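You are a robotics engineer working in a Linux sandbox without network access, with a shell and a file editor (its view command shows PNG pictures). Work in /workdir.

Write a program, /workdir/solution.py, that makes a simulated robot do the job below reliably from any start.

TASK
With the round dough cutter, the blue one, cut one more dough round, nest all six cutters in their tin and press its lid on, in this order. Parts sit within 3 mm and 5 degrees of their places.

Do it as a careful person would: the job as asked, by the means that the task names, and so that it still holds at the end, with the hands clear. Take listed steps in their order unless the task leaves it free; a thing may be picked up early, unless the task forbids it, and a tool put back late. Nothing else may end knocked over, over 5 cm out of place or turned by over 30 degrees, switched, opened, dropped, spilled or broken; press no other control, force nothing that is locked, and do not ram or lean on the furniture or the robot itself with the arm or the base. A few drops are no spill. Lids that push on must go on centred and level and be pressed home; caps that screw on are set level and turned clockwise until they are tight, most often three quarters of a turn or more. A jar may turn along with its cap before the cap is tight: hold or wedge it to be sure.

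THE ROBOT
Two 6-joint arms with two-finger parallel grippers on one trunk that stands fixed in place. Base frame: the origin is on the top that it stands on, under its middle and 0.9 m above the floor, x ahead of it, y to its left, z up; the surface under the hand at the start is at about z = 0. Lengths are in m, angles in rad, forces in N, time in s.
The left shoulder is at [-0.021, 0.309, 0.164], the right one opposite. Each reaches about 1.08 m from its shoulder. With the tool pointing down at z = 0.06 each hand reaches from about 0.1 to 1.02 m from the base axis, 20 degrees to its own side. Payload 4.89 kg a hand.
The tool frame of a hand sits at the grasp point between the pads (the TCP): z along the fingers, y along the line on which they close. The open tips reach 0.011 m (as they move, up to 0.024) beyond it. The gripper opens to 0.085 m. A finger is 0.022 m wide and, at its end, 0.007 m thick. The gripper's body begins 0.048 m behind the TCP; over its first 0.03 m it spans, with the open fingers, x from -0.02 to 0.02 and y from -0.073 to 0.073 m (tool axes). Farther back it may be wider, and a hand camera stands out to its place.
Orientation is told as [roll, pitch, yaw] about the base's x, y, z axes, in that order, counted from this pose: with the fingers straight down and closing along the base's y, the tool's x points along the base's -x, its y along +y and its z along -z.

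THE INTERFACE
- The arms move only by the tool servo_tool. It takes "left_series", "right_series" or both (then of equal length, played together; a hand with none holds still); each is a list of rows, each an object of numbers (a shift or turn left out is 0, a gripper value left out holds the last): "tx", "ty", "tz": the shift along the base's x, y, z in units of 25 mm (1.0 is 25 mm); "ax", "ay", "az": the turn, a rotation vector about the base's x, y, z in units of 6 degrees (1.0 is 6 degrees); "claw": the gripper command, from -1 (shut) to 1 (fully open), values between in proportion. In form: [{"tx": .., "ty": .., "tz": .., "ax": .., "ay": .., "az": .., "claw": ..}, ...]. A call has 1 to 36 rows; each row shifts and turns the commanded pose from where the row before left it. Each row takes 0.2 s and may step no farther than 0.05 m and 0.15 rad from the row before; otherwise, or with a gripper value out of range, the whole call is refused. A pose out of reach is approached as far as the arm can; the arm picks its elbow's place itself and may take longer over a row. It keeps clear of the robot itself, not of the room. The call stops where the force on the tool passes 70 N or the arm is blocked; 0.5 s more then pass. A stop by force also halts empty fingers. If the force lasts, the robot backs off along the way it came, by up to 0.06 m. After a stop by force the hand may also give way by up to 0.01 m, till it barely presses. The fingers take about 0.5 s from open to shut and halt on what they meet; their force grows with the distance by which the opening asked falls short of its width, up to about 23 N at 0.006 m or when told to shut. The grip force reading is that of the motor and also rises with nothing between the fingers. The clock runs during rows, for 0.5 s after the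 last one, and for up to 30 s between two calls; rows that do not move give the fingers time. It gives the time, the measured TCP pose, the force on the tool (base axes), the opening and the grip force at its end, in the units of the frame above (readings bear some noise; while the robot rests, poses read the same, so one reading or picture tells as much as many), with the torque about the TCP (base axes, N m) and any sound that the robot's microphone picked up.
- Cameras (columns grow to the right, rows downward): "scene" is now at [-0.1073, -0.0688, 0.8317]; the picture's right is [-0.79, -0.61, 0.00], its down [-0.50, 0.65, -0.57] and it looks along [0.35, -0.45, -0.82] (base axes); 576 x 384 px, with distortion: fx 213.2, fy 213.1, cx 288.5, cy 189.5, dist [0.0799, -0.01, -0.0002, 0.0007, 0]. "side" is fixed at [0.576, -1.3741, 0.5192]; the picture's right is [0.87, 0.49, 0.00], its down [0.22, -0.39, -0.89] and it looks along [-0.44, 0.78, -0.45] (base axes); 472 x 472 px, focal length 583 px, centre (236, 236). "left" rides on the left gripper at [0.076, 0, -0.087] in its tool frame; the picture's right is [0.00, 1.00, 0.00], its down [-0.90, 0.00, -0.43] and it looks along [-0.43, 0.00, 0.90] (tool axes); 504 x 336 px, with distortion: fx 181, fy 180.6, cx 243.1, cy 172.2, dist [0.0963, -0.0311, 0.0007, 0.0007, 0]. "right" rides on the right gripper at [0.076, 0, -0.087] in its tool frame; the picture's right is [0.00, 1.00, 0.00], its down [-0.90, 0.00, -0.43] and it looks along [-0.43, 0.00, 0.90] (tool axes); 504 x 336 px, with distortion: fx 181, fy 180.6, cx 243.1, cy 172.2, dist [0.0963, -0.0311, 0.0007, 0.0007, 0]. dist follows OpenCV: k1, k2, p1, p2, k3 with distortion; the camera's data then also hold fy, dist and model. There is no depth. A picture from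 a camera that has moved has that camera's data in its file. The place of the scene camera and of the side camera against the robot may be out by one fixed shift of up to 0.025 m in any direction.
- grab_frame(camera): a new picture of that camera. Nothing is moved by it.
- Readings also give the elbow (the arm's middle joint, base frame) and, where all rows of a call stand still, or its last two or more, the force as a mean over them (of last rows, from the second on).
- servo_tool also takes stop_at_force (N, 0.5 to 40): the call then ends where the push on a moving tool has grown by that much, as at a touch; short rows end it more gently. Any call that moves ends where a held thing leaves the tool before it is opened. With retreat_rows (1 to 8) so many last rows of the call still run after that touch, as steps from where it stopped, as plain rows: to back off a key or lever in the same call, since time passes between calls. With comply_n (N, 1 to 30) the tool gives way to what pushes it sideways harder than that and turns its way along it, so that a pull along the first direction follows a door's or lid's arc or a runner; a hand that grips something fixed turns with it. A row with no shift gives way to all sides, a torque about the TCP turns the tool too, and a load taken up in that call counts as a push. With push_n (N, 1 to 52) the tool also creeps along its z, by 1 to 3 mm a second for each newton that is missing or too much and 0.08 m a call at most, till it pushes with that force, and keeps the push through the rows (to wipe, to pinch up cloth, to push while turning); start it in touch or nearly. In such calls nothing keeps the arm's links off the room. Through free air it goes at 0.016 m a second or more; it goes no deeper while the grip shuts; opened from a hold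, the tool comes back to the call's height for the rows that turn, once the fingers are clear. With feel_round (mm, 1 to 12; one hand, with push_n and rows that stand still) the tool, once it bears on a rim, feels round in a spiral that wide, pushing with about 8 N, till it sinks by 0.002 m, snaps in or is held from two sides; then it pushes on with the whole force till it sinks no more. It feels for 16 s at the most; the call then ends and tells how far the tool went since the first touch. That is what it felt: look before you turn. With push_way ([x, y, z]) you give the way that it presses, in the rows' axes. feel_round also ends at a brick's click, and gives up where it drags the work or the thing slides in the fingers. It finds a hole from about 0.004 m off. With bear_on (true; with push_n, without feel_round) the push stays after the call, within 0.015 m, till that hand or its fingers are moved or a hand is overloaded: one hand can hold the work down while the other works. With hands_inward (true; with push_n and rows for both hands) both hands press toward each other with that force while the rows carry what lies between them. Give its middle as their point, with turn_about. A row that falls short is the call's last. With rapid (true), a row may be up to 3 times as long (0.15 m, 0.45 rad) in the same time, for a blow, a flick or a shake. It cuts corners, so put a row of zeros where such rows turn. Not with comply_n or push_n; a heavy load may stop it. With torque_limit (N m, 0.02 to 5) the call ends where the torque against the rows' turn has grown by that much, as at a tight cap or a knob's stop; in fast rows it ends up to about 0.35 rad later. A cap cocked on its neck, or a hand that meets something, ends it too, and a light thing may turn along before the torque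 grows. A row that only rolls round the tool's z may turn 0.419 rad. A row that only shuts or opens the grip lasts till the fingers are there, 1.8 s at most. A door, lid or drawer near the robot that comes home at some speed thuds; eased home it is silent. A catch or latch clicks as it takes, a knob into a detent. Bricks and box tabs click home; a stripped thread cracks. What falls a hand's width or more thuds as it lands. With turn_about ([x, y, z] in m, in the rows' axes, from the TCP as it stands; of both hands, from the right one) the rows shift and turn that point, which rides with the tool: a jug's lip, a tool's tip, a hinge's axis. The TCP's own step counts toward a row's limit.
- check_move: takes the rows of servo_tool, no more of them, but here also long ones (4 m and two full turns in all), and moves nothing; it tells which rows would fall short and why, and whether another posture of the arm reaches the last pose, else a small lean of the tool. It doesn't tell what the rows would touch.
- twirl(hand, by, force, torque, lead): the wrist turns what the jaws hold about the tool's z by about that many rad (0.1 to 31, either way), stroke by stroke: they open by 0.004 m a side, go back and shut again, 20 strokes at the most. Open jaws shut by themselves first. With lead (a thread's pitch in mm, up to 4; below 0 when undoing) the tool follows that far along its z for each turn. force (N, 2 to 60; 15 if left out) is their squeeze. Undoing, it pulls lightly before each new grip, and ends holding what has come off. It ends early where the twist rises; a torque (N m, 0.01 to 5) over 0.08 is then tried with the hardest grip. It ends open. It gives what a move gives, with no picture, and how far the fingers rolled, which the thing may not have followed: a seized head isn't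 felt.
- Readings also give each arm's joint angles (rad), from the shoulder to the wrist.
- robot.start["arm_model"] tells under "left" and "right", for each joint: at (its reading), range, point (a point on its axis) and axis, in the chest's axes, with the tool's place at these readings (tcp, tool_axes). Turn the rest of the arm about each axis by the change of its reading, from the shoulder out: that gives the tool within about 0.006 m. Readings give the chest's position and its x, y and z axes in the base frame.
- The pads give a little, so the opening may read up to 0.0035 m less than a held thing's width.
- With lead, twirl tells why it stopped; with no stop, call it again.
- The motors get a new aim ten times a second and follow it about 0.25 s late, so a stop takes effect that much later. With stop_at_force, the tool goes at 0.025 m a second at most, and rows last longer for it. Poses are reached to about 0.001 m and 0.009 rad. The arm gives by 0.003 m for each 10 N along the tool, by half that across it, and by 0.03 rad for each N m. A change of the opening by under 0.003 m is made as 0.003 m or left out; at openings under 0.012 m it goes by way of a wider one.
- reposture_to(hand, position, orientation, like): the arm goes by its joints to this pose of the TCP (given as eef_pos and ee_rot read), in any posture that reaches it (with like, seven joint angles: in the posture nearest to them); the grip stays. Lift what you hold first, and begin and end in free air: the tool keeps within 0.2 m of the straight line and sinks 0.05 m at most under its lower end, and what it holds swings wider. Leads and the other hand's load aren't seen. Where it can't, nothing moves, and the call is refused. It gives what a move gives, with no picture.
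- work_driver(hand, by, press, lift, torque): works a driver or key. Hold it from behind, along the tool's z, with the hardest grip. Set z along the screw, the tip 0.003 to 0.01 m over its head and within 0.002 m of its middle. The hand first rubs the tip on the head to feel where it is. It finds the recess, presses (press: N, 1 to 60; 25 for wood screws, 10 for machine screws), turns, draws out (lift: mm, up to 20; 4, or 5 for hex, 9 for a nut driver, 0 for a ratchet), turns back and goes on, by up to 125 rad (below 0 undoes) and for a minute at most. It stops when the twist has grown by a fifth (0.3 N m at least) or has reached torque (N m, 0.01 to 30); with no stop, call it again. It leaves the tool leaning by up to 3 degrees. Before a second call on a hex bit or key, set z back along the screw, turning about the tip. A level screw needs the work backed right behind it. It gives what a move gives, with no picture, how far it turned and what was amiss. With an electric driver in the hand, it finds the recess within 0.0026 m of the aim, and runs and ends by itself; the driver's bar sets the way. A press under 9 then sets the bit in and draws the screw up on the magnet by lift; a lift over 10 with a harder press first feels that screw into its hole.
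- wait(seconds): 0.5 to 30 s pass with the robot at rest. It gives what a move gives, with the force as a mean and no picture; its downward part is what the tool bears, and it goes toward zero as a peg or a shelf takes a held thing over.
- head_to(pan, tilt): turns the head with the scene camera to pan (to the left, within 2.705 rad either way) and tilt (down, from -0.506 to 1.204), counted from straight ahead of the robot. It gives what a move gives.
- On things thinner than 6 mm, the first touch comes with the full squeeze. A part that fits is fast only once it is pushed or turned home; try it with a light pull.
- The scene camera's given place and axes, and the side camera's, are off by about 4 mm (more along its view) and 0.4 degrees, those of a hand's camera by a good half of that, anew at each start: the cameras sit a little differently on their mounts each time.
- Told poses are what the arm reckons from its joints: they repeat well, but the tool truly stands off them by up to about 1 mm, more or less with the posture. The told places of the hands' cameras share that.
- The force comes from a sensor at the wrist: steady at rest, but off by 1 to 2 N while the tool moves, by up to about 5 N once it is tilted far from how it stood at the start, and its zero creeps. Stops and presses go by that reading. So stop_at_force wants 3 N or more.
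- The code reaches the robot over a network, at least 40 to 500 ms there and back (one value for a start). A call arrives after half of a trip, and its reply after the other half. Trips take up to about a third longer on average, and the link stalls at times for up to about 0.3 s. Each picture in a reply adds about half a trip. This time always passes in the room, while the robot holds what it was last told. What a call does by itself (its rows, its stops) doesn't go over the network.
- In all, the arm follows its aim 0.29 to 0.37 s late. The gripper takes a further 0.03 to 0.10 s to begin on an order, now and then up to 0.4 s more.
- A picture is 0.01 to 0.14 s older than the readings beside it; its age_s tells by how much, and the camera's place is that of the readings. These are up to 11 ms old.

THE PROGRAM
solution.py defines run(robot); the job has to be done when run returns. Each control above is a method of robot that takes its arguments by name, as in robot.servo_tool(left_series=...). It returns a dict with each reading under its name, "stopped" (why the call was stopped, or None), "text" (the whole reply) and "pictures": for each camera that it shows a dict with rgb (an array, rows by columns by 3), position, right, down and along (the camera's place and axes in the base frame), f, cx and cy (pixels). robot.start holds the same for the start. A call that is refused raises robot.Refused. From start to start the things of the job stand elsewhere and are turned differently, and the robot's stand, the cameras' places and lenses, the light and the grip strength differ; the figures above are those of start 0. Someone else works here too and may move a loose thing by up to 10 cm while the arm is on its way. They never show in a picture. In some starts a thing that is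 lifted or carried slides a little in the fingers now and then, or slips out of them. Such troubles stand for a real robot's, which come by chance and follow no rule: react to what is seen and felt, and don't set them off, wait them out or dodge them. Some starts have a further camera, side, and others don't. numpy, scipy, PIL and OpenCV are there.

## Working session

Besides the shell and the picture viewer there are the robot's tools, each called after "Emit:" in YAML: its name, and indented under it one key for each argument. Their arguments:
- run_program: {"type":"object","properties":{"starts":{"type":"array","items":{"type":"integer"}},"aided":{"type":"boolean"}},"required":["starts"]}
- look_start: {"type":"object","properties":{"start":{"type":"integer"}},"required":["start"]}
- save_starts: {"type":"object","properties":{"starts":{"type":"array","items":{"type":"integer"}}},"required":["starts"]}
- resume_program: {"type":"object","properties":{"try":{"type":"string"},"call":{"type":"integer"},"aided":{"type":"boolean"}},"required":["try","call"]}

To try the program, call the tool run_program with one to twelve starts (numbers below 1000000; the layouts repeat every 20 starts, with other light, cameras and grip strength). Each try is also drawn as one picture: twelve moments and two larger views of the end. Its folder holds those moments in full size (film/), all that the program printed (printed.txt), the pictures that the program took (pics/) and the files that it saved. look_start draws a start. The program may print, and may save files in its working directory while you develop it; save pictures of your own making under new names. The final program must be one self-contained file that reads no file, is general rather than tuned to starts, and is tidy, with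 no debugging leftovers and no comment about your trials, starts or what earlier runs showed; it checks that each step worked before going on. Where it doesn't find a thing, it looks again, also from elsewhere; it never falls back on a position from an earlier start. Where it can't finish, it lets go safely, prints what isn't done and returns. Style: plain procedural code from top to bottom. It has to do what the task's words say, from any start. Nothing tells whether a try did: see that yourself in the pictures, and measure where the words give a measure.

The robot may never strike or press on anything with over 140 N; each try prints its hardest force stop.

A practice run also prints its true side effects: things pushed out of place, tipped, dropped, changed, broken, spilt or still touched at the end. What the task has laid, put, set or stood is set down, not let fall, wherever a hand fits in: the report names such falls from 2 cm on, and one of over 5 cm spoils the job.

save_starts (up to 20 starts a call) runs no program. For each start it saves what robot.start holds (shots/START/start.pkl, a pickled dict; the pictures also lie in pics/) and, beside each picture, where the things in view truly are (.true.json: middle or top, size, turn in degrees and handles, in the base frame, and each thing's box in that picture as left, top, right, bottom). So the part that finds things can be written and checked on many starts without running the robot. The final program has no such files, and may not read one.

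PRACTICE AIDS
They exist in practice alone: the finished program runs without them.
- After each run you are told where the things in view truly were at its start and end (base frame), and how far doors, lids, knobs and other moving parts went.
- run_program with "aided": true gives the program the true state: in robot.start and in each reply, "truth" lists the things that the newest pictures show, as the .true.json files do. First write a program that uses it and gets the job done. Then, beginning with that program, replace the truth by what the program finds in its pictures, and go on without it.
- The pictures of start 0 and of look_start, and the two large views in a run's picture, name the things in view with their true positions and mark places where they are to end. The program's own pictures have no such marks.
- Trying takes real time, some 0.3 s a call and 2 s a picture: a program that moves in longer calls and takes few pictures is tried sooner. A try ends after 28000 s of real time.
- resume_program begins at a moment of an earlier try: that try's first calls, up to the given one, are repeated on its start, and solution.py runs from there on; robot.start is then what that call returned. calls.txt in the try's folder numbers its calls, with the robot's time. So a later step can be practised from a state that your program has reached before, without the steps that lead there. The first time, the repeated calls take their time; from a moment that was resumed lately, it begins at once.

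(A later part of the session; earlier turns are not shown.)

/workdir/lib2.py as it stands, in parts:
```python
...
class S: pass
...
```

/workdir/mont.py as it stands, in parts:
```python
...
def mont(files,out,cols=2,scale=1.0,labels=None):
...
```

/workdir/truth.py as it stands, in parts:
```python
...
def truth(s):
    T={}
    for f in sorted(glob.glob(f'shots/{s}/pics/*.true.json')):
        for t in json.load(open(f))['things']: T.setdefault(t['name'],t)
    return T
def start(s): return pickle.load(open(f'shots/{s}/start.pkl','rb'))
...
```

```bash
cd /workdir; cat truth.py mont.py pk.py ov.py; ls runs; ls runs/014_start1; python3 -c "
from truth import *
import json
t=truth(0)
print(json.dumps(t)[:4000])
"
```

```text
import json,glob,pickle
def truth(s):
    T={}
    for f in sorted(glob.glob(f'shots/{s}/pics/*.true.json')):
        for t in json.load(open(f))['things']: T.setdefault(t['name'],t)
    return T
def start(s): return pickle.load(open(f'shots/{s}/start.pkl','rb'))
if __name__=='__main__':
  allT=[truth(s) for s in range(20)]
  names=sorted({n for T in allT for n in T})
  for n in names:
    print(n)
    last=None
    for s,T in enumerate(allT):
        t=T.get(n)
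        if t:
            r=(t['centre'],t.get('size'),t.get('yaw'),t.get('tilt'),t.get('corners'))
            if r!=last: print('  ',s,*r)
            last=r
  for s in range(20):
    S=start(s); print(s,S['left_eef_pos'],S['left_ee_rot'],S['right_eef_pos'],S['right_ee_rot'],S['head pan, tilt'],[(c,p['f'],p['rgb'].shape[:2]) for c,p in S['pictures'].items()])
import sys,cv2,numpy as np
def mont(files,out,cols=2,scale=1.0,labels=None):
    ims=[cv2.imread(f) if isinstance(f,str) else f for f in files]
    ims=[cv2.resize(i,None,fx=scale,fy=scale,interpolation=cv2.INTER_CUBIC) for i in ims]
    h=max(i.shape[0] for i in ims);w=max(i.shape[1] for i in ims)
    rows=(len(ims)+cols-1)//cols
    M=np.zeros((rows*h,cols*w,3),np.uint8)
    for k,i in enumerate(ims):
        i=i.copy()
        lab=labels[k] if labels else (files[k][-28:] if isinstance(files[k],str) else str(k))
        cv2.putText(i,lab,(4,14),0,0.45,(0,255,255),1)
        M[k//cols*h:k//cols*h+i.shape[0],k%cols*w:k%cols*w+i.shape[1]]=i
    cv2.imwrite(out,M)
if __name__=='__main__':
    mont(sys.argv[4:],sys.argv[1],int(sys.argv[2]),float(sys.argv[3]))
import pickle,sys,numpy as np
from mont import mont
def show(run,ns,out='v/a.png',cols=3,scale=1.2,gamma=1.0):
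    ims=[]
    for n in ns:
        d=pickle.load(open(f'runs/{run}/{n}.pkl','rb'));im=d['pic']['rgb'][:,:,::-1]
        ims.append((255*(im/255.)**gamma).astype(np.uint8).copy())
    mont(ims,out,cols,scale,ns)
if __name__=='__main__': show(sys.argv[1],sys.argv[4:],cols=int(sys.argv[2]),scale=float(sys.argv[3]))
import pickle,cv2,numpy as np,sys
from gm import *
from mont import mont
def proj(pic,P):
    R=np.array([pic['right'],pic['down'],pic['along']]);X=(P-np.array(pic['position']))@R.T
    K=np.array([[pic['f'],0,pic['cx']],[0,pic.get('fy',pic['f']),pic['cy']],[0,0,1.]])
    return cv2.projectPoints(X,np.zeros(3),np.zeros(3),K,np.array(pic.get('dist',[0]*5),float))[0][:,0]
if __name__=='__main__':
  ims=[]
  for n in sys.argv[1:]:
    d=pickle.load(open(f'runs/010_start0/{n}.pkl','rb'));pic=d['pic'];L=d['last']
    im=pic['rgb'][:,:,::-1].copy();im=(255*(im/255.)**0.55).astype(np.uint8);s=4
    im=cv2.resize(im,None,fx=s,fy=s,interpolation=cv2.INTER_CUBIC);raw=im.copy()
    R=Rot.from_euler('xyz',L['right_ee_rot']).as_matrix()@D;p=np.array(L['right_eef_pos'])
    for k,b in model(L['right_width']).items():
        u=(proj(pic,corners(b)@R.T+p)+.5)*s
        for i,j in EDG: cv2.line(im,tuple(u[i].astype(int)),tuple(u[j].astype(int)),(0,255,0) if k not in('box','cam') else (0,0,255),1)
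    for I in(raw,im): ims.append(I[70*s:280*s,150*s:340*s][::-1,::-1].copy())
  mont(ims,'v/a.png',4,0.6,['']*len(ims))
002_start1
003_start0
004_start0
005_start0
006_start0
006_start3
006_start7
006_start8
007_start1
008_start1
009_start0
010_start0
011_start0
012_start0
013_start4
014_start1
014_start13
014_start18
014_start2
014_start25
014_start4
calls.txt
film
film.png
giant_h0.pkl
giant_h1.pkl
giant_h2.pkl
giant_p.pkl
giant_v0.pkl
large_h0.pkl
large_h1.pkl
large_h2.pkl
large_p.pkl
large_v0.pkl
lid_h0.pkl
lid_h1.pkl
lid_h2.pkl
lid_p.pkl
lid_v0.pkl
pics
printed.txt
s0.pkl
small_h0.pkl
small_h1.pkl
small_h2.pkl
small_p.pkl
small_v0.pkl
solution.py
tin.pkl
tiny_h0.pkl
tiny_h1.pkl
tiny_h2.pkl
tiny_p.pkl
tiny_v0.pkl
wide_h0.pkl
wide_h1.pkl
wide_h2.pkl
wide_p.pkl
wide_v0.pkl
{"round dough cutter": {"name": "round dough cutter", "centre": [0.302, -0.232, 0.025], "size": [0.061, 0.061, 0.034], "yaw": -83.0, "tilt": 0, "foot_top_z": [0.008, 0.042], "box": [94, -11, 149, 39]}, "dough sheet": {"name": "dough sheet", "centre": [0.389, -0.266, 0.004], "corners": [[0.494, -0.379, 0.008], [0.482, -0.166, 0.008], [0.276, -0.133, 0.008], [0.267, -0.394, 0.008]], "top_z": 0.008, "box": [12, -9, 210, 153]}, "cutter tin": {"name": "cutter tin", "centre": [0.181, -0.687, 0.022], "size": [0.123, 0.123, 0.043], "yaw": -93.0, "tilt": 0, "foot_top_z": [0.0, 0.043]}, "giant dough cutter": {"name": "giant dough cutter", "centre": [0.03, -0.761, 0.017], "size": [0.111, 0.111, 0.034], "yaw": 172.0, "tilt": 0, "foot_top_z": [0.0, 0.034]}, "wide dough cutter": {"name": "wide dough cutter", "centre": [0.162, -0.815, 0.017], "size": [0.095, 0.095, 0.034], "yaw": -90.0, "tilt": 0, "foot_top_z": [0.0, 0.034]}, "large dough cutter": {"name": "large dough cutter", "centre": [0.213, -0.921, 0.017], "size":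 [0.079, 0.079, 0.034], "yaw": 175.0, "tilt": 0, "foot_top_z": [0.0, 0.034]}, "small dough cutter": {"name": "small dough cutter", "centre": [0.324, -0.638, 0.017], "size": [0.047, 0.047, 0.034], "yaw": -102.0, "tilt": 0, "foot_top_z": [0.0, 0.034]}, "tiny dough cutter": {"name": "tiny dough cutter", "centre": [0.306, -0.715, 0.017], "size": [0.033, 0.033, 0.034], "yaw": -78.0, "tilt": 0, "foot_top_z": [0.0, 0.034]}, "cutter tin lid": {"name": "cutter tin lid", "centre": [0.059, -0.973, 0.019], "size": [0.131, 0.131, 0.038], "yaw": 19.0, "tilt": 0, "foot_top_z": [0.0, 0.038]}, "serving plate": {"name": "serving plate", "centre": [0.45, -0.83, 0.01], "size": [0.2, 0.197, 0.02], "yaw": -90.0, "tilt": 0, "foot_top_z": [0.0, 0.02]}, "mug": {"name": "mug", "centre": [0.51, -0.985, 0.048], "size": [0.116, 0.078, 0.095], "yaw": -150.0, "tilt": 0, "foot_top_z": [0.0, 0.095], "handles": [[0.463, -1.012, 0.056]]}, "silicone baking mat": {"name": "silicone baking mat", "centre": [0.45, -0.25, 0.0], "corners": [[0.701, -0.6, 0.0], [0.702, 0.1, 0.0], [0.199, 0.1, 0.0], [0.198, -0.6, 0.0]], "top_z": 0.0, "own_corners": [[0.199, 0.1, 0.0], [0.198, -0.6, 0.0], [0.701, -0.6, 0.0], [0.702, 0.1, 0.0]], "lies_open": 0.99, "box": [-33, -10, 342, 215]}, "rolling pin": {"name": "rolling pin", "centre": [0.43, 0.19, 0.028], "size": [0.42, 0.055, 0.055], "yaw": 2.0, "tilt": 0, "foot_top_z": [0.0, 0.055], "handles": [[0.26, 0.184, 0.028], [0.6, 0.196, 0.028]], "box": [343, -11, 428, 203]}, "kitchen scale": {"name": "kitchen scale", "centre": [0.32, -1.07, 0.009], "size": [0.17, 0.22, 0.018], "yaw": -90.0, "tilt": 0, "foot_top_z": [0.0, 0.018]}, "measuring jug": {"name": "measuring jug", "centre": [0.64, -0.815, 0.073], "size": [0.173, 0.12, 0.145], "yaw": -120.0, "tilt": 0, "foot_top_z": [0.0, 0.145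], "handles": [[0.6, -0.885, 0.08]]}, "kettle lid": {"name": "kettle lid", "centre": [0.715, -1.017, 0.215], "handles": [[0.72, -1.001, 0.238]], "moves": "turns", "axis": [0.94, -0.34, 0.0], "pivot": [0.695, -1.071, 0.215], "now": -0.0, "shut_open": [0.0, 82.0]}}
```

```bash
cd /workdir; python3 pk.py 014_start1 3 1.0 s0 tin giant_v0 giant_h0 giant_h1 giant_h2 giant_p wide_p tiny_p round_v0 small_p large_p 2>&1 | tail -1; ls runs/014_start2 | head -50; python3 pk.py 014_start2 3 1.0 s0 tin giant_v0 giant_h0 giant_h1 giant_h2 giant_p wide_p tiny_p small_p large_p lid_v0
```

```text
FileNotFoundError: [Errno 2] No such file or directory: 'runs/014_start1/round_v0.pkl'
calls.txt
film
film.png
giant_h0.pkl
giant_h1.pkl
giant_h2.pkl
giant_p.pkl
giant_v0.pkl
large_h0.pkl
large_h1.pkl
large_h2.pkl
large_p.pkl
large_v0.pkl
lid_h0.pkl
lid_h1.pkl
lid_h2.pkl
lid_p.pkl
lid_v0.pkl
pics
printed.txt
s0.pkl
small_h0.pkl
small_h1.pkl
small_h2.pkl
small_p.pkl
small_v0.pkl
solution.py
tin.pkl
tiny_h0.pkl
tiny_h1.pkl
tiny_h2.pkl
tiny_p.pkl
tiny_v0.pkl
wide_h0.pkl
wide_h1.pkl
wide_h2.pkl
wide_p.pkl
wide_v0.pkl
```

View /workdir/v/a.png

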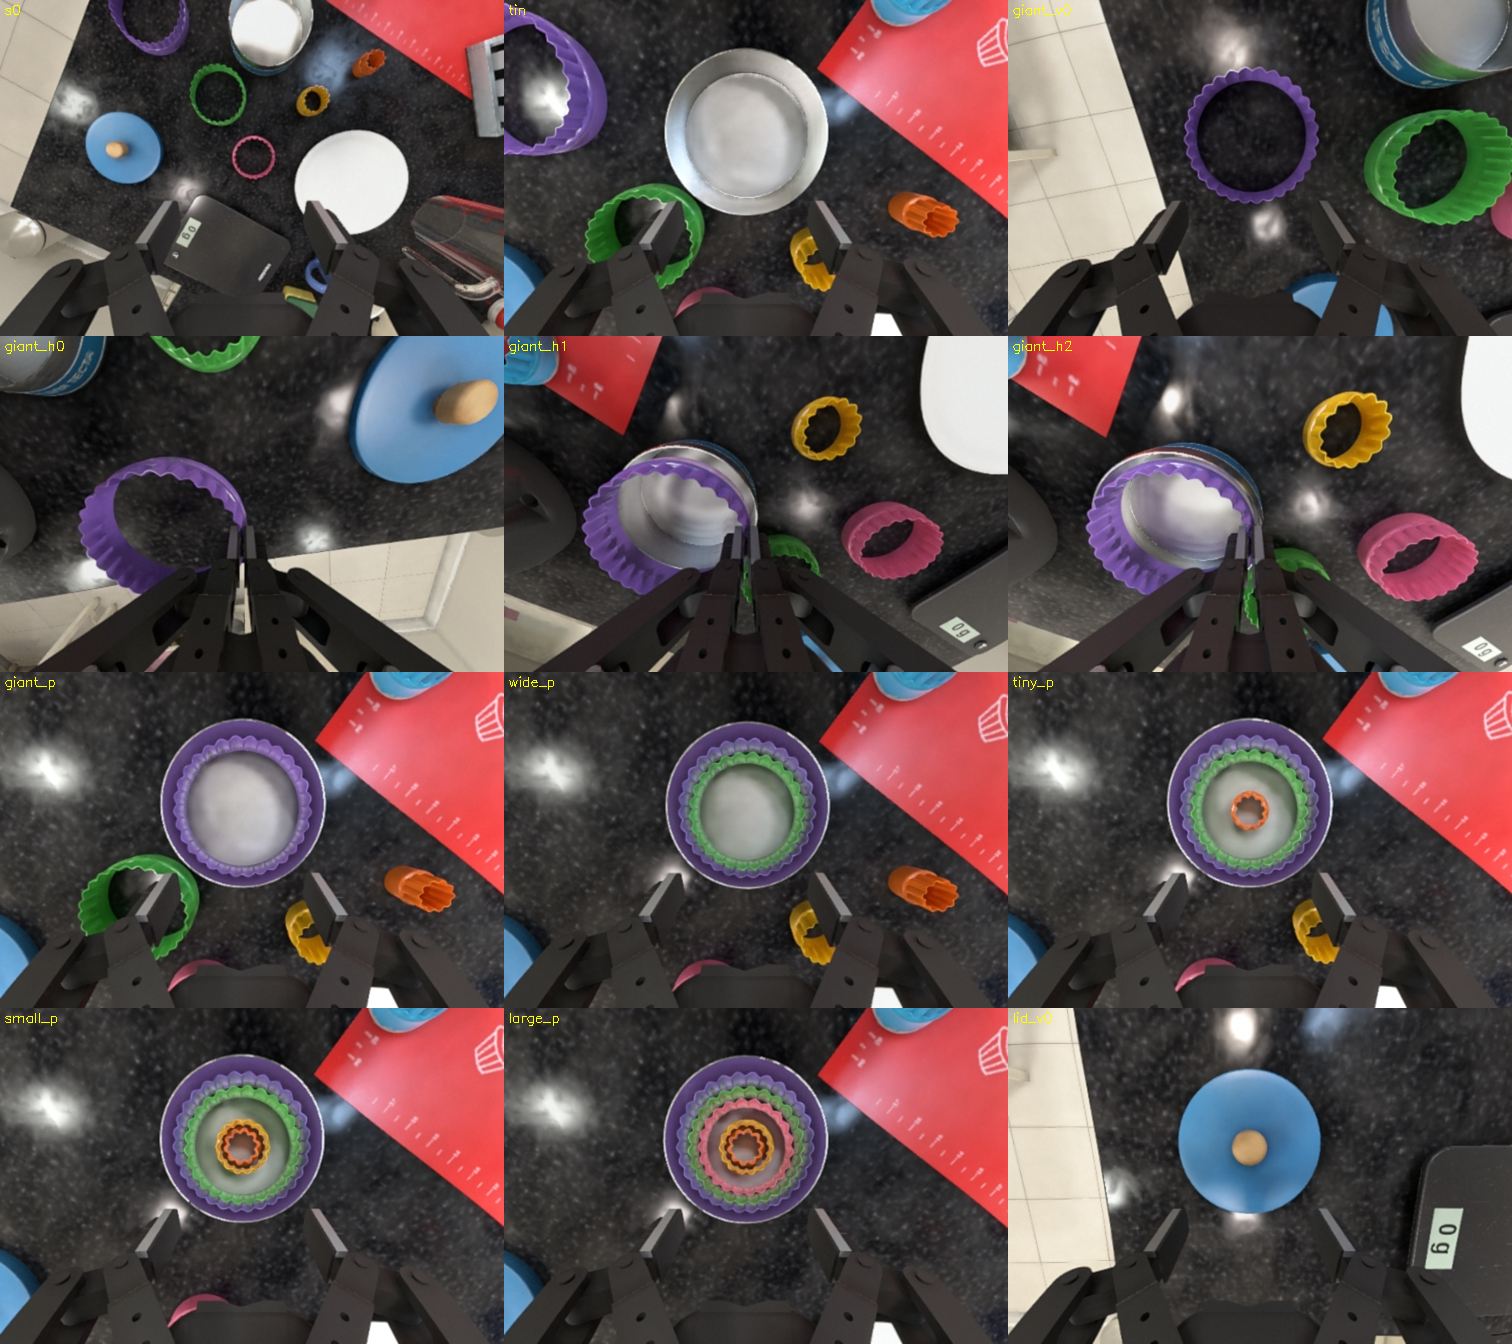

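View /workdir/start0/pics/000_scene.png

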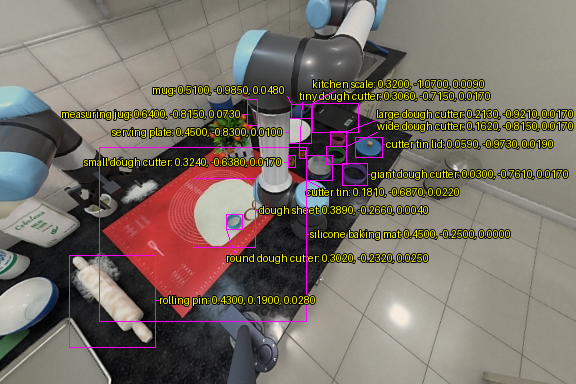

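```bash
cd /workdir; sed -n '/^def run/,$p' runs/011_start0/solution.py; cat runs/011_start0/calls.txt | head -60; ls runs/011_start0; cat gm.py
```

```text
def run(robot):
    init(robot)
    T=robot.start['truth']
    c=np.array(find(T,'round dough cutter')['centre']);foot=c[2]-0.017
    dz=np.array(find(T,'dough sheet')['centre'])
    spot=dz[:2]+[-0.004,0.04]
    R=lean(90,50)
    move('left',(c[0],c[1]+0.03,0.12),rot=R,claw=1)
    snap('left','l0')
    move('left',(c[0],c[1],0.09))
    snap('left','l1')
    move('left',(c[0],c[1],foot+0.033))
    grip('left',0,1)
    snap('left','l2')
    move('left',(c[0],c[1],0.055))
    move('left',(*spot,0.055))
    move('left',(*spot,0.047))
    tr('round dough cutter','dough sheet',cam='left')
    move('right',(0.34,-0.5,0.28),yaw=0)
    move('right',(spot[0],spot[1]-0.11,0.10))
    snap('right','r0')
    move('right',(spot[0],spot[1]-0.10,0.066))
    move('right',(spot[0],spot[1]-0.054,0.066),stop_at_force=4)
    snap('right','r1')
    move('right',(spot[0],spot[1]-0.054,0.0215),stop_at_force=4)
    snap('right','r2');snap('left','l3')
    tr('round dough cutter','dough sheet')
    move('left',(*spot,0.030),tag='press')
    tr('round dough cutter','dough sheet')
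    move('left',(*spot,0.052),step=0.008,tag='lift')
    tr('round dough cutter','dough sheet')
    snap('right','r3');snap('left','l4')
    move('right',(spot[0],spot[1]-0.054,0.071),step=0.02)
    move('right',(spot[0],spot[1]-0.12,0.08))
    move('left',(spot[0],spot[1]+0.12,0.06))
    snap('right','r4');snap('left','l5')
    tr('dough')
1 3.7 s servo_tool
2 3.8 s grab_frame
3 4.9 s servo_tool
4 5.0 s grab_frame
5 6.1 s servo_tool
6 7.8 s servo_tool
7 7.9 s grab_frame
8 8.8 s servo_tool
9 10.1 s servo_tool
10 11.0 s servo_tool
11 11.1 s grab_frame
12 14.6 s servo_tool
13 17.1 s servo_tool
14 17.1 s grab_frame
15 18.3 s servo_tool
16 20.8 s servo_tool
17 20.9 s grab_frame
18 23.4 s servo_tool
19 23.4 s grab_frame
20 23.5 s grab_frame
21 23.6 s grab_frame
22 24.5 s servo_tool
23 24.6 s grab_frame
24 25.9 s servo_tool
25 26.0 s grab_frame
26 26.1 s grab_frame
27 26.1 s grab_frame
28 27.6 s servo_tool
29 28.9 s servo_tool
30 30.6 s servo_tool
31 30.6 s grab_frame
32 30.7 s grab_frame
33 30.8 s grab_frame
calls.txt
film
film.png
l0.pkl
l1.pkl
l2.pkl
l3.pkl
l4.pkl
l5.pkl
pics
printed.txt
r0.pkl
r1.pkl
r2.pkl
r3.pkl
r4.pkl
solution.py
# gripper box model (tool frame)
import numpy as np, math
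from scipy.spatial.transform import Rotation as Rot
D=np.diag([-1.,1,-1])
def link(a,b,hx,ht):
    a=np.array(a);b=np.array(b);d=b-a;L=np.linalg.norm(d);u=d/L
    R=np.array([[1,0,0],[0,u[1],u[0]],[0,-u[0],u[1]]])
    m=(a+b)/2
    return (np.array([0,m[0],m[1]]),R,np.array([hx,ht,L/2+ht*0.7]))
def box(lo,hi):
    lo=np.array(lo);hi=np.array(hi);return((lo+hi)/2,np.eye(3),(hi-lo)/2)
def model(w):
    Z=0.1384
    y=w/2+0.0075; a=math.asin((y-0.0132)/0.0575); z=0.0609+0.0575*math.cos(a)-Z
    q=math.radians(40)-a
    drv=(0.0306+0.0315*math.cos(q)+0.0037*math.sin(q),0.0549+0.0315*math.sin(q)-0.0037*math.cos(q)-Z)
    B={}
    for s in(1,-1):
        B['pad%d'%s]=box([-0.011,min(s*w/2,s*(w/2+0.0075)),z+0.007],[0.011,max(s*w/2,s*(w/2+0.0075)),z+0.0445])
        B['fol%d'%s]=link((s*(y+0.001),z+0.022),(s*(y+0.016),z-0.0065),0.009,0.004)
        B['fol2%d'%s]=link((s*y,z),(s*(y+0.018),z-0.0065),0.0135,0.006)
        B['cou%d'%s]=link((s*(y+0.018),z-0.0065),(s*drv[0],drv[1]),0.009,0.006)
        B['drv%d'%s]=link((s*0.0306,0.0549-Z),(s*drv[0],drv[1]),0.011,0.006)
        B['spr%d'%s]=link((s*0.0132,0.0609-Z),(s*y,z),0.0195,0.006)
    B['palm']=box([-0.014,-0.04,-0.11],[0.014,0.04,-0.068])
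    for k in range(4): B['body%d'%k]=(np.array([0,0,-0.19]),Rot.from_euler('z',45*k,degrees=True).as_matrix(),np.array([0.0375,0.0155,0.093]))
    B['box']=box([-0.055,-0.016,-0.119],[-0.035,0.016,-0.082])
    B['cam']=(np.array([0.0815,0,-0.0985]),Rot.from_euler('y',-25.4,degrees=True).as_matrix(),np.array([0.013,0.013,0.013]))
    return B
def corners(b):
    c,R,h=b
    return np.array([c+R@(h*np.array([i,j,k])) for i in(-1,1) for j in(-1,1) for k in(-1,1)])
EDG=[(i,j) for i in range(8) for j in range(i) if bin(i^j).count('1')==1]

def pts(B,step=0.005):
    P=[]
    for b in B.values():
        c=corners(b)
        for i,j in EDG:
            n=max(2,int(np.linalg.norm(c[i]-c[j])/step)+1);P.append(np.linspace(c[i],c[j],n))
    return np.vstack(P)
def sdf(B,P):
    d=np.full(len(P),9.);who=None;best=9
    for k,(c,R,h) in B.items():
        q=np.abs((P-c)@R)-h
        e=np.linalg.norm(np.maximum(q,0),axis=1)+np.minimum(q.max(1),0)
        if e.min()<best: best=e.min();who=k
    return best,who
```

```bash
cd /workdir; python3 - <<'E'
from truth import *
for s in range(20):
    T=truth(s);S=start(s)
    f=lambda n:T[n]['centre'][:2] if n in T else None
    print(s,'L',S['left_eef_pos'],'R',S['right_eef_pos'],'blue',T['round dough cutter']['centre'],'dough',f('dough sheet'),'tin',f('cutter tin'),'lid',f('cutter tin lid'))
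    print('    ',[ (n[0:2],f(n+' dough cutter')) for n in ('giant','wide','large','small','tiny')], list(S['pictures']))
E
python3 pk.py 011_start0 4 0.9 l0 l1 l2 l3 l4 l5 r0 r1 r2 r3 r4
```

```text
0 L [0.4721, -0.0473, 0.299] R [0.3514, -0.8891, 0.329] blue [0.302, -0.232, 0.025] dough [0.389, -0.266] tin [0.181, -0.687] lid [0.059, -0.973]
     [('gi', [0.03, -0.761]), ('wi', [0.162, -0.815]), ('la', [0.213, -0.921]), ('sm', [0.324, -0.638]), ('ti', [0.306, -0.715])] ['scene', 'right', 'left', 'side']
1 L [0.553, -0.0928, 0.2788] R [0.3513, -0.8927, 0.3079] blue [0.301, -0.232, 0.025] dough [0.389, -0.266] tin [0.182, -0.681] lid [0.055, -0.974]
     [('gi', [0.025, -0.779]), ('wi', [0.162, -0.815]), ('la', [0.277, -0.885]), ('sm', [0.298, -0.722]), ('ti', [0.348, -0.653])] ['scene', 'right', 'left', 'side']
2 L [0.4716, -0.0534, 0.2477] R [0.2079, -0.9141, 0.2717] blue [0.218, -0.413, 0.018] dough [0.389, -0.166] tin [0.183, -0.588] lid [0.056, -0.883]
     [('gi', [0.012, -0.66]), ('wi', [0.162, -0.715]), ('la', [0.269, -0.775]), ('sm', [0.307, -0.64]), ('ti', [0.352, -0.55])] ['scene', 'right', 'left', 'side']
3 L [0.4664, -0.0893, 0.2613] R [0.35, -0.8916, 0.3085] blue [0.302, -0.232, 0.025] dough [0.389, -0.266] tin [0.191, -0.674] lid [0.039, -1.018]
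     [('gi', [0.018, -0.818]), ('wi', [0.162, -0.815]), ('la', [0.272, -0.88]), ('sm', [0.306, -0.767]), ('ti', [0.326, -0.686])] ['scene', 'right', 'left', 'side']
4 L [0.4655, -0.0923, 0.314] R [0.3464, -0.5025, 0.3209] blue [0.216, -0.194, 0.018] dough [0.389, -0.266] tin [0.185, -0.669] lid [0.011, -0.942]
     [('gi', [-0.029, -0.695]), ('wi', [0.162, -0.815]), ('la', [0.275, -0.875]), ('sm', [0.3, -0.771]), ('ti', [0.335, -0.691])] ['scene', 'right', 'left', 'side']
5 L [0.4742, -0.0195, 0.2596] R [0.3501, -0.8945, 0.2546] blue [0.309, -0.228, 0.025] dough [0.389, -0.266] tin [0.188, -0.675] lid [0.079, -0.982]
     [('gi', [0.023, -0.631]), ('wi', [0.162, -0.815]), ('la', [0.281, -0.879]), ('sm', [0.296, -0.767]), ('ti', [0.307, -0.691])] ['scene', 'right', 'left', 'side']
6 L [0.4733, -0.0317, 0.248] R [0.3512, -0.889, 0.2962] blue [0.305, -0.232, 0.025] dough [0.389, -0.266] tin [0.183, -0.681] lid [0.076, -0.951]
     [('gi', [0.0, -0.649]), ('wi', [0.162, -0.815]), ('la', [0.271, -0.883]), ('sm', [0.289, -0.752]), ('ti', [0.346, -0.671])] ['scene', 'right', 'left', 'side']
7 L [0.5526, -0.0971, 0.2643] R [0.3501, -0.8948, 0.344] blue [0.302, -0.232, 0.025] dough [0.389, -0.266] tin [0.188, -0.675] lid [0.055, -1.062]
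     [('gi', [0.005, -0.733]), ('wi', [0.162, -0.815]), ('la', [0.284, -0.851]), ('sm', [0.29, -0.757]), ('ti', [0.368, -0.684])] ['scene', 'right', 'left', 'side']
8 L [0.4747, -0.0081, 0.2996] R [0.351, -0.8884, 0.2893] blue [0.302, -0.232, 0.025] dough [0.389, -0.266] tin [0.188, -0.675] lid [0.093, -1.064]
     [('gi', [-0.005, -0.731]), ('wi', [0.16, -0.811]), ('la', [0.222, -0.923]), ('sm', [0.291, -0.709]), ('ti', [0.355, -0.642])] ['scene', 'right', 'left', 'side']
9 L [0.3836, -0.0639, 0.3027] R [0.351, -0.8878, 0.2712] blue [0.302, -0.282, 0.025] dough [0.389, -0.316] tin [0.195, -0.728] lid [0.08, -1.066]
     [('gi', [0.019, -0.676]), ('wi', [0.166, -0.878]), ('la', [0.285, -0.962]), ('sm', [0.282, -0.842]), ('ti', [0.298, -0.68])] ['scene', 'right', 'left', 'side']
10 L [0.5594, -0.041, 0.3214] R [0.3502, -0.8929, 0.2958] blue [0.302, -0.232, 0.025] dough [0.389, -0.266] tin [0.182, -0.683] lid [0.016, -0.992]
     [('gi', [-0.012, -0.727]), ('wi', [0.162, -0.815]), ('la', [0.271, -0.867]), ('sm', [0.286, -0.761]), ('ti', [0.35, -0.681])] ['scene', 'right', 'left', 'side']
11 L [0.5606, -0.0178, 0.3316] R [0.3499, -0.8937, 0.3504] blue [0.302, -0.232, 0.025] dough [0.389, -0.266] tin [0.188, -0.675] lid [0.096, -1.07]
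     [('gi', [0.035, -0.784]), ('wi', [0.162, -0.815]), ('la', [0.282, -0.816]), ('sm', [0.309, -0.703]), ('ti', [0.345, -0.634])] ['scene', 'right', 'left', 'side']
12 L [0.4732, -0.0377, 0.2503] R [0.3493, -0.9017, 0.2567] blue [0.302, -0.182, 0.025] dough [0.389, -0.216] tin [0.184, -0.627] lid [0.008, -0.928]
     [('gi', [0.024, -0.712]), ('wi', [0.173, -0.764]), ('la', [0.171, -0.874]), ('sm', [0.312, -0.653]), ('ti', [0.279, -0.811])] ['scene', 'right', 'left', 'side']
13 L [0.3854, -0.0463, 0.313] R [0.3501, -0.8936, 0.2767] blue [0.302, -0.132, 0.025] dough [0.389, -0.166] tin [0.189, -0.589] lid [0.007, -0.914]
     [('gi', [0.016, -0.633]), ('wi', [0.162, -0.715]), ('la', [0.277, -0.749]), ('sm', [0.353, -0.586]), ('ti', [0.163, -0.858])] ['scene', 'right', 'left', 'side']
14 L [0.3827, -0.0658, 0.2901] R [0.3497, -0.898, 0.2998] blue [0.302, -0.282, 0.025] dough [0.389, -0.316] tin [0.188, -0.725] lid [0.05, -1.031]
     [('gi', [0.029, -0.716]), ('wi', [0.162, -0.865]), ('la', [0.289, -0.908]), ('sm', [0.294, -0.813]), ('ti', [0.3, -0.695])] ['scene', 'right', 'left', 'side']
15 L [0.5603, -0.0298, 0.3264] R [0.2074, -0.9161, 0.305] blue [0.281, -0.374, 0.018] dough [0.389, -0.166] tin [0.192, -0.582] lid [0.045, -0.893]
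     [('gi', [0.004, -0.654]), ('wi', [0.167, -0.718]), ('la', [0.289, -0.777]), ('sm', [0.306, -0.595]), ('ti', [0.365, -0.578])] ['scene', 'right', 'left', 'side']
16 L [0.4742, -0.0226, 0.2422] R [0.3506, -0.9002, 0.3007] blue [0.306, -0.23, 0.025] dough [0.389, -0.266] tin [0.188, -0.675] lid [0.091, -0.983]
     [('gi', [0.021, -0.757]), ('wi', [0.162, -0.815]), ('la', [0.28, -0.898]), ('sm', [0.278, -0.745]), ('ti', [0.291, -0.649])] ['scene', 'right', 'left', 'side']
17 L [0.4743, -0.0084, 0.297] R [0.3497, -0.8976, 0.3137] blue [0.302, -0.232, 0.025] dough [0.389, -0.266] tin [0.184, -0.673] lid [0.104, -1.014]
     [('gi', [0.018, -0.776]), ('wi', [0.175, -0.851]), ('la', [0.289, -0.921]), ('sm', [0.294, -0.79]), ('ti', [0.308, -0.636])] ['scene', 'right', 'left', 'side']
18 L [0.3871, -0.034, 0.3409] R [0.349, -0.905, 0.276] blue [0.216, -0.239, 0.018] dough [0.389, -0.266] tin [0.188, -0.675] lid [0.022, -0.93]
     [('gi', [0.001, -0.66]), ('wi', [0.162, -0.815]), ('la', [0.275, -0.886]), ('sm', [0.256, -0.769]), ('ti', [0.337, -0.642])] ['scene', 'right', 'left', 'side']
19 L [0.4737, -0.0344, 0.2453] R [0.3503, -0.8939, 0.256] blue [0.302, -0.232, 0.025] dough [0.389, -0.266] tin [0.188, -0.675] lid [0.108, -0.992]
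     [('gi', [-0.017, -0.832]), ('wi', [0.166, -0.813]), ('la', [0.275, -0.91]), ('sm', [0.284, -0.739]), ('ti', [0.333, -0.637])] ['scene', 'right', 'left', 'side']
```

View /workdir/v/a.png

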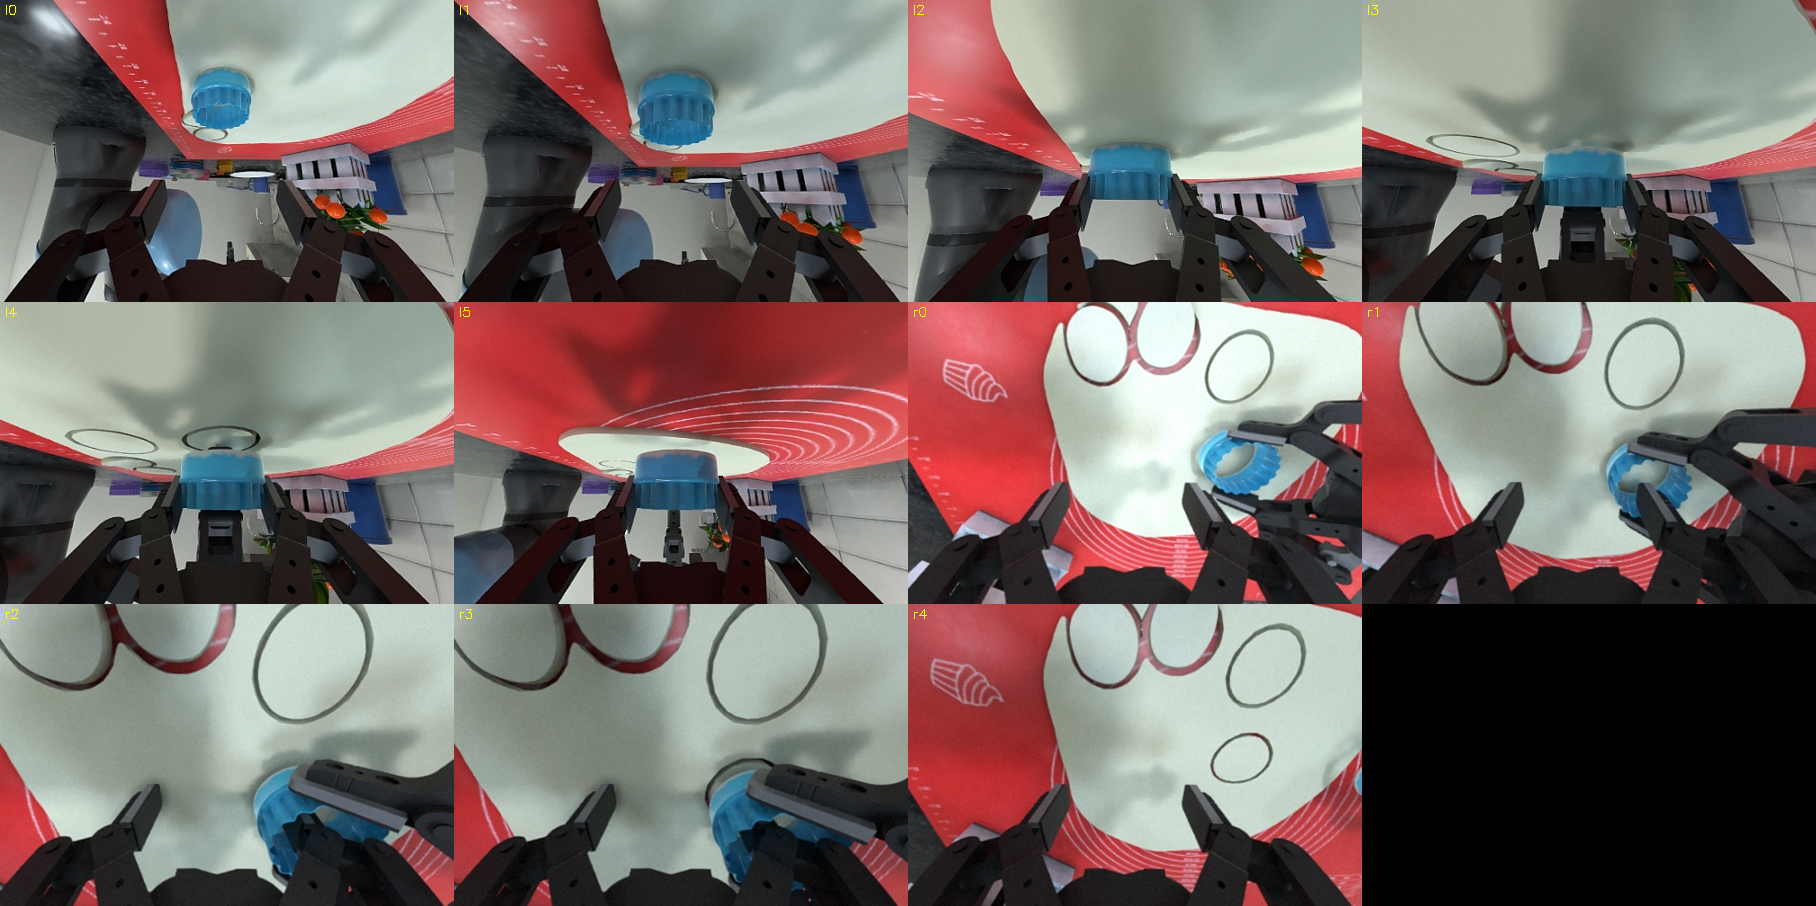

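```bash
cd /workdir; grep -h -A0 "round\|LOST" runs/014_start4/printed.txt runs/014_start18/printed.txt | cut -c1-220; python3 - <<'E'
import pickle
for r in ('014_start4','014_start18'):
    for n in ('round_h0','round_h2','round_p'):
        d=pickle.load(open(f'runs/{r}/{n}.pkl','rb'));L=d['last']
        print(r,n,L['right_width'],L['right_gripper_force'],L['right_eef_pos'],L['stopped'],[(t['name'][:5],t['centre'],t['tilt']) for t in d['truth'] if 'round d' in t['name'] or t['name']=='cutter tin'])
E
sed -n '/^def lean/,/^def run/p' runs/011_start0/solution.py; tail -30 runs/014_start4/calls.txt | head -5
```

```text
   round h0 rel [ 0.8 -0.9 -2.1] tilt 0 w 0.056 F [0.6, -0.8, -0.6]
   round h1 rel [ 0.3 -0.5 -2.2] tilt 0 w 0.056 F [0.8, 0.0, -0.3]
   round h2 rel [ 0.5 -0.7 -3. ] tilt 0 w 0.056 F [0.3, -0.2, -0.3]
RESULT round {'giant': [1.0, -3.0], 'wide': [4.0, -8.0], 'tiny': [-1.0, 1.0], 'small': [-1.0, 2.0], 'round': [3.0, -7.0]} 15 [ 0.202 -0.703  0.022]
--
LOST large {'name': 'large dough cutter', 'centre': [0.55, -0.944, 0.017], 'size': [0.079, 0.079, 0.034], 'yaw': 33.0, 'tilt': 0, 'foot_top_z': [0.0, 0.034]}
--
   round h0 rel [ 0.1 -0.1 -2.2] tilt 0 w 0.0564 F [-0.4, -0.5, 0.0]
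   round h1 rel [ 0.3  0.  -3.3] tilt 1 w 0.0564 F [0.3, -0.2, 0.4]
   round h2 rel [ 0.2  0.1 -2.6] tilt 0 w 0.0564 F [-0.4, -0.2, 0.1]
RESULT round {'giant': [3.0, -5.0], 'wide': [7.0, -11.0], 'tiny': [1.0, -3.0], 'small': [0.0, -1.0], 'round': [7.0, -10.0]} 14 [ 0.205 -0.705  0.041]
--
RESULT large {'giant': [2.0, 2.0], 'wide': [0.0, 1.0], 'tiny': [4.0, 2.0], 'small': [3.0, 3.0], 'round': [1.0, 0.0]} 0 [ 0.561 -0.903  0.022]
014_start4 round_h0 0.056 25.6 [0.2158, -0.1941, 0.0891] None [('round', [0.217, -0.194, 0.067], 0), ('cutte', [0.185, -0.669, 0.022], 0)]
014_start4 round_h2 0.056 25.9 [0.1854, -0.6682, 0.044] None [('round', [0.185, -0.669, 0.021], 0), ('cutte', [0.185, -0.669, 0.022], 0)]
014_start4 round_p 0.064 0.2 [0.2087, -0.7141, 0.0745] None [('round', [0.205, -0.71, 0.053], 15), ('cutte', [0.202, -0.703, 0.022], 0)]
014_start18 round_h0 0.0564 26.5 [0.2165, -0.2383, 0.0882] None [('round', [0.216, -0.239, 0.066], 0), ('cutte', [0.188, -0.675, 0.022], 0)]
014_start18 round_h2 0.0564 26.3 [0.1884, -0.6757, 0.0446] None [('round', [0.188, -0.675, 0.022], 0), ('cutte', [0.188, -0.675, 0.022], 0)]
014_start18 round_p 0.068 0.0 [0.2111, -0.7209, 0.0792] None [('round', [0.212, -0.715, 0.059], 14), ('cutte', [0.205, -0.705, 0.041], 20)]
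def lean(az,th):
    d=math.radians
    return Rot.from_euler('z',d(az-90))*Rot.from_euler('x',d(-th))*Rot.from_euler('z',d(-90))
def run(robot):
102 107.4 s grab_frame
103 109.0 s servo_tool
104 109.0 s grab_frame
105 110.5 s servo_tool
106 111.5 s servo_tool
```

```bash
cd /workdir; python3 - <<'E'
import pickle,numpy as np
from mont import mont
ims=[];lab=[]
for r in ('014_start4','014_start18'):
    for n in ('round_h2','round_p'):
        d=pickle.load(open(f'runs/{r}/{n}.pkl','rb'))
        ims.append(d['pic']['rgb'][40:300,100:400,::-1].copy());lab.append(r+n)
        print([(t['name'][:5],t['centre'],t['tilt']) for t in d['truth'] if 'dough c' in t['name'] or t['name']=='cutter tin'])
mont(ims,'v/a.png',2,2.2,lab)
E
```

```text
[('round', [0.185, -0.669, 0.021], 0), ('cutte', [0.185, -0.669, 0.022], 0), ('giant', [0.185, -0.672, 0.021], 0), ('wide ', [0.186, -0.671, 0.021], 0), ('large', [0.275, -0.875, 0.017], 0), ('small', [0.184, -0.668, 0.021], 0), ('tiny ', [0.184, -0.669, 0.021], 0)]
[('round', [0.205, -0.71, 0.053], 15), ('cutte', [0.202, -0.703, 0.022], 0), ('giant', [0.203, -0.706, 0.021], 0), ('wide ', [0.206, -0.711, 0.052], 16), ('large', [0.275, -0.875, 0.017], 0), ('small', [0.201, -0.701, 0.021], 0), ('tiny ', [0.201, -0.702, 0.021], 0)]
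[('round', [0.188, -0.675, 0.022], 0), ('cutte', [0.188, -0.675, 0.022], 0), ('giant', [0.187, -0.675, 0.021], 0), ('wide ', [0.188, -0.676, 0.021], 0), ('large', [0.275, -0.886, 0.017], 0), ('small', [0.188, -0.675, 0.021], 0), ('tiny ', [0.188, -0.674, 0.021], 0)]
[('round', [0.212, -0.715, 0.059], 14), ('cutte', [0.205, -0.705, 0.041], 20), ('giant', [0.208, -0.71, 0.046], 28), ('wide ', [0.212, -0.716, 0.057], 10), ('large', [0.275, -0.886, 0.017], 0), ('small', [0.205, -0.706, 0.041], 18), ('tiny ', [0.206, -0.708, 0.039], 20)]
```

View /workdir/v/a.png

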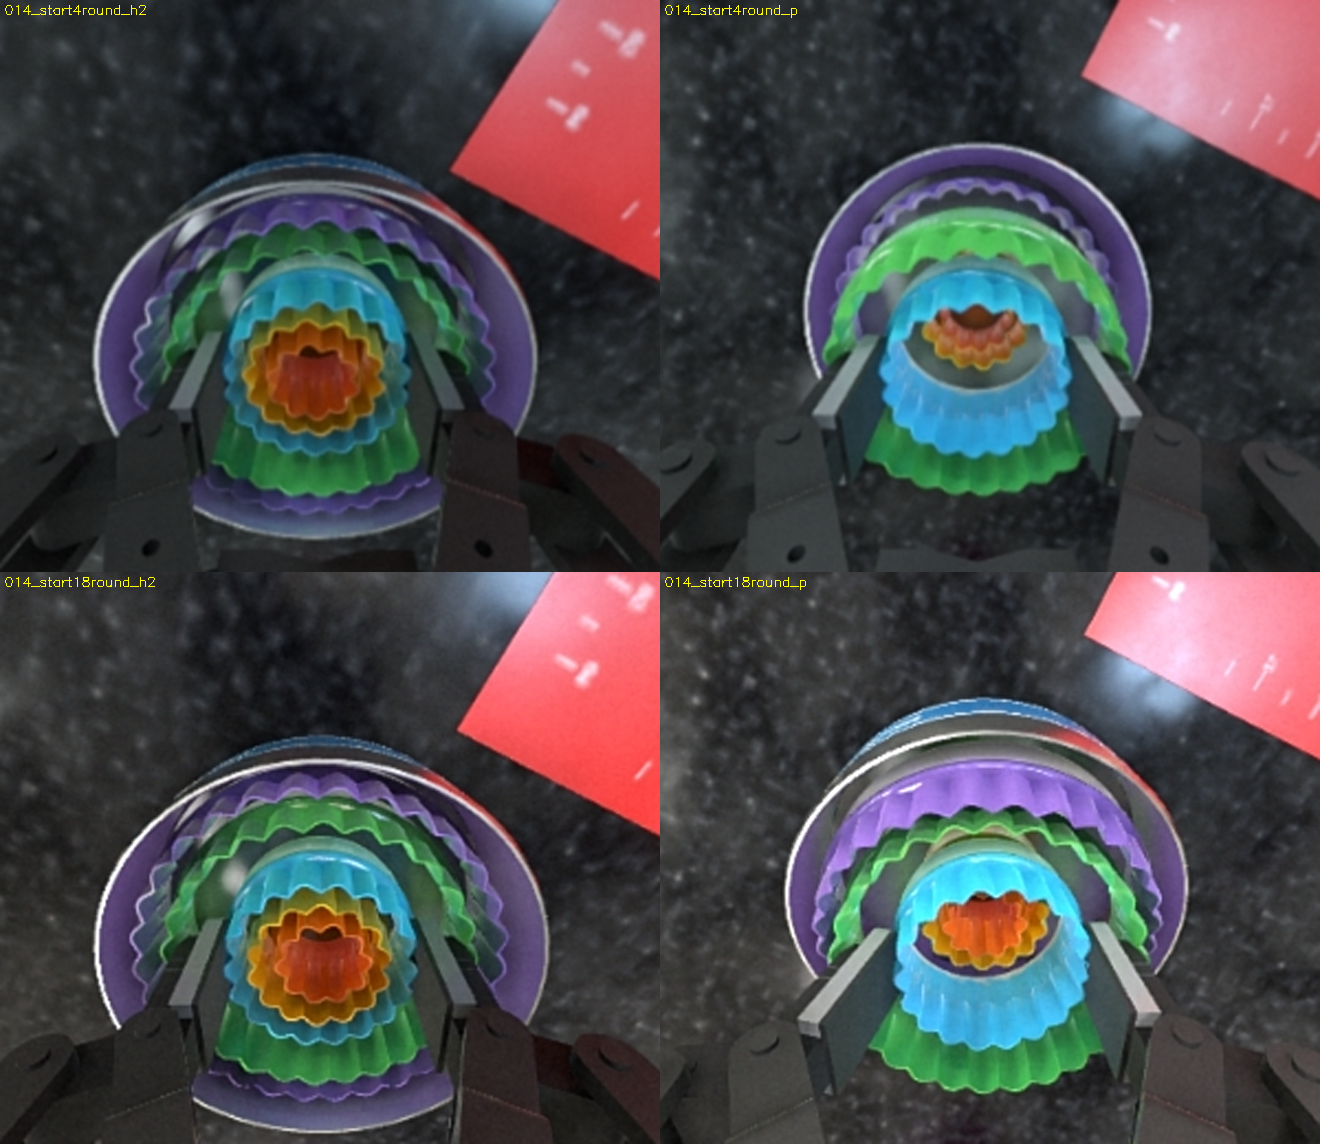

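```bash
cd /workdir; grep -B1 -A4 "round h2" runs/014_start4/printed.txt runs/014_start18/printed.txt | cut -c1-260; grep -n "" runs/014_start18/calls.txt | sed -n 72,90p; grep -h "left the tool" runs/01[34]*/printed.txt | cut -c1-200
```

```text
runs/014_start4/printed.txt-   round h1 rel [ 0.3 -0.5 -2.2] tilt 0 w 0.056 F [0.8, 0.0, -0.3]
runs/014_start4/printed.txt:   round h2 rel [ 0.5 -0.7 -3. ] tilt 0 w 0.056 F [0.3, -0.2, -0.3]
runs/014_start4/printed.txt-RESULT round {'giant': [1.0, -3.0], 'wide': [4.0, -8.0], 'tiny': [-1.0, 1.0], 'small': [-1.0, 2.0], 'round': [3.0, -7.0]} 15 [ 0.202 -0.703  0.022]
runs/014_start4/printed.txt-MOVED large [ 0.106 -0.072  0.   ]
runs/014_start4/printed.txt-MOVED large [ 0.113 -0.028  0.   ]
runs/014_start4/printed.txt-MOVED large [0.069 0.046 0.   ]
--
runs/014_start18/printed.txt-   round h1 rel [ 0.3  0.  -3.3] tilt 1 w 0.0564 F [0.3, -0.2, 0.4]
runs/014_start18/printed.txt:   round h2 rel [ 0.2  0.1 -2.6] tilt 0 w 0.0564 F [-0.4, -0.2, 0.1]
runs/014_start18/printed.txt-RESULT round {'giant': [3.0, -5.0], 'wide': [7.0, -11.0], 'tiny': [1.0, -3.0], 'small': [0.0, -1.0], 'round': [7.0, -10.0]} 14 [ 0.205 -0.705  0.041]
runs/014_start18/printed.txt-MOVED large [ 0.109 -0.063  0.   ]
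runs/014_start18/printed.txt-MOVED large [ 0.112 -0.005  0.   ]
runs/014_start18/printed.txt-MOVED large [0.065 0.056 0.   ]
72:72 88.5 s grab_frame
73:73 90.2 s servo_tool
74:74 91.5 s servo_tool
75:75 92.8 s servo_tool
76:76 93.0 s grab_frame
77:77 97.2 s servo_tool
78:78 97.5 s grab_frame
79:79 98.9 s servo_tool
80:80 100.0 s servo_tool
81:81 101.1 s servo_tool
82:82 102.4 s servo_tool
83:83 104.3 s servo_tool
84:84 105.6 s servo_tool
85:85 105.9 s grab_frame
86:86 110.1 s servo_tool
87:87 110.3 s grab_frame
88:88 111.6 s servo_tool
89:89 112.9 s servo_tool
90:90 113.1 s grab_frame
 t 67.5 cmd [0.1853, -0.6724, 0.0958] p [0.1853, -0.6724, 0.0958] r [0.0, 0.0, -1.108] F [0.6, -0.1, 0.3] w 0.0 g 21.3 stopped in row 16 (right hand): the held thing left the tool; the commanded pose 
      >> stopped in row 16 (right hand): the held thing left the tool; the commanded pose is now the measured one
 t 109.6 p [0.0805, -0.9799, 0.0902] r [0.0, 0.002, -1.532] F [0.9, 0.4, -0.5] w 0.0 stopped in row 1 (right hand): the held thing left the tool; the commanded pose is now the measured one
```

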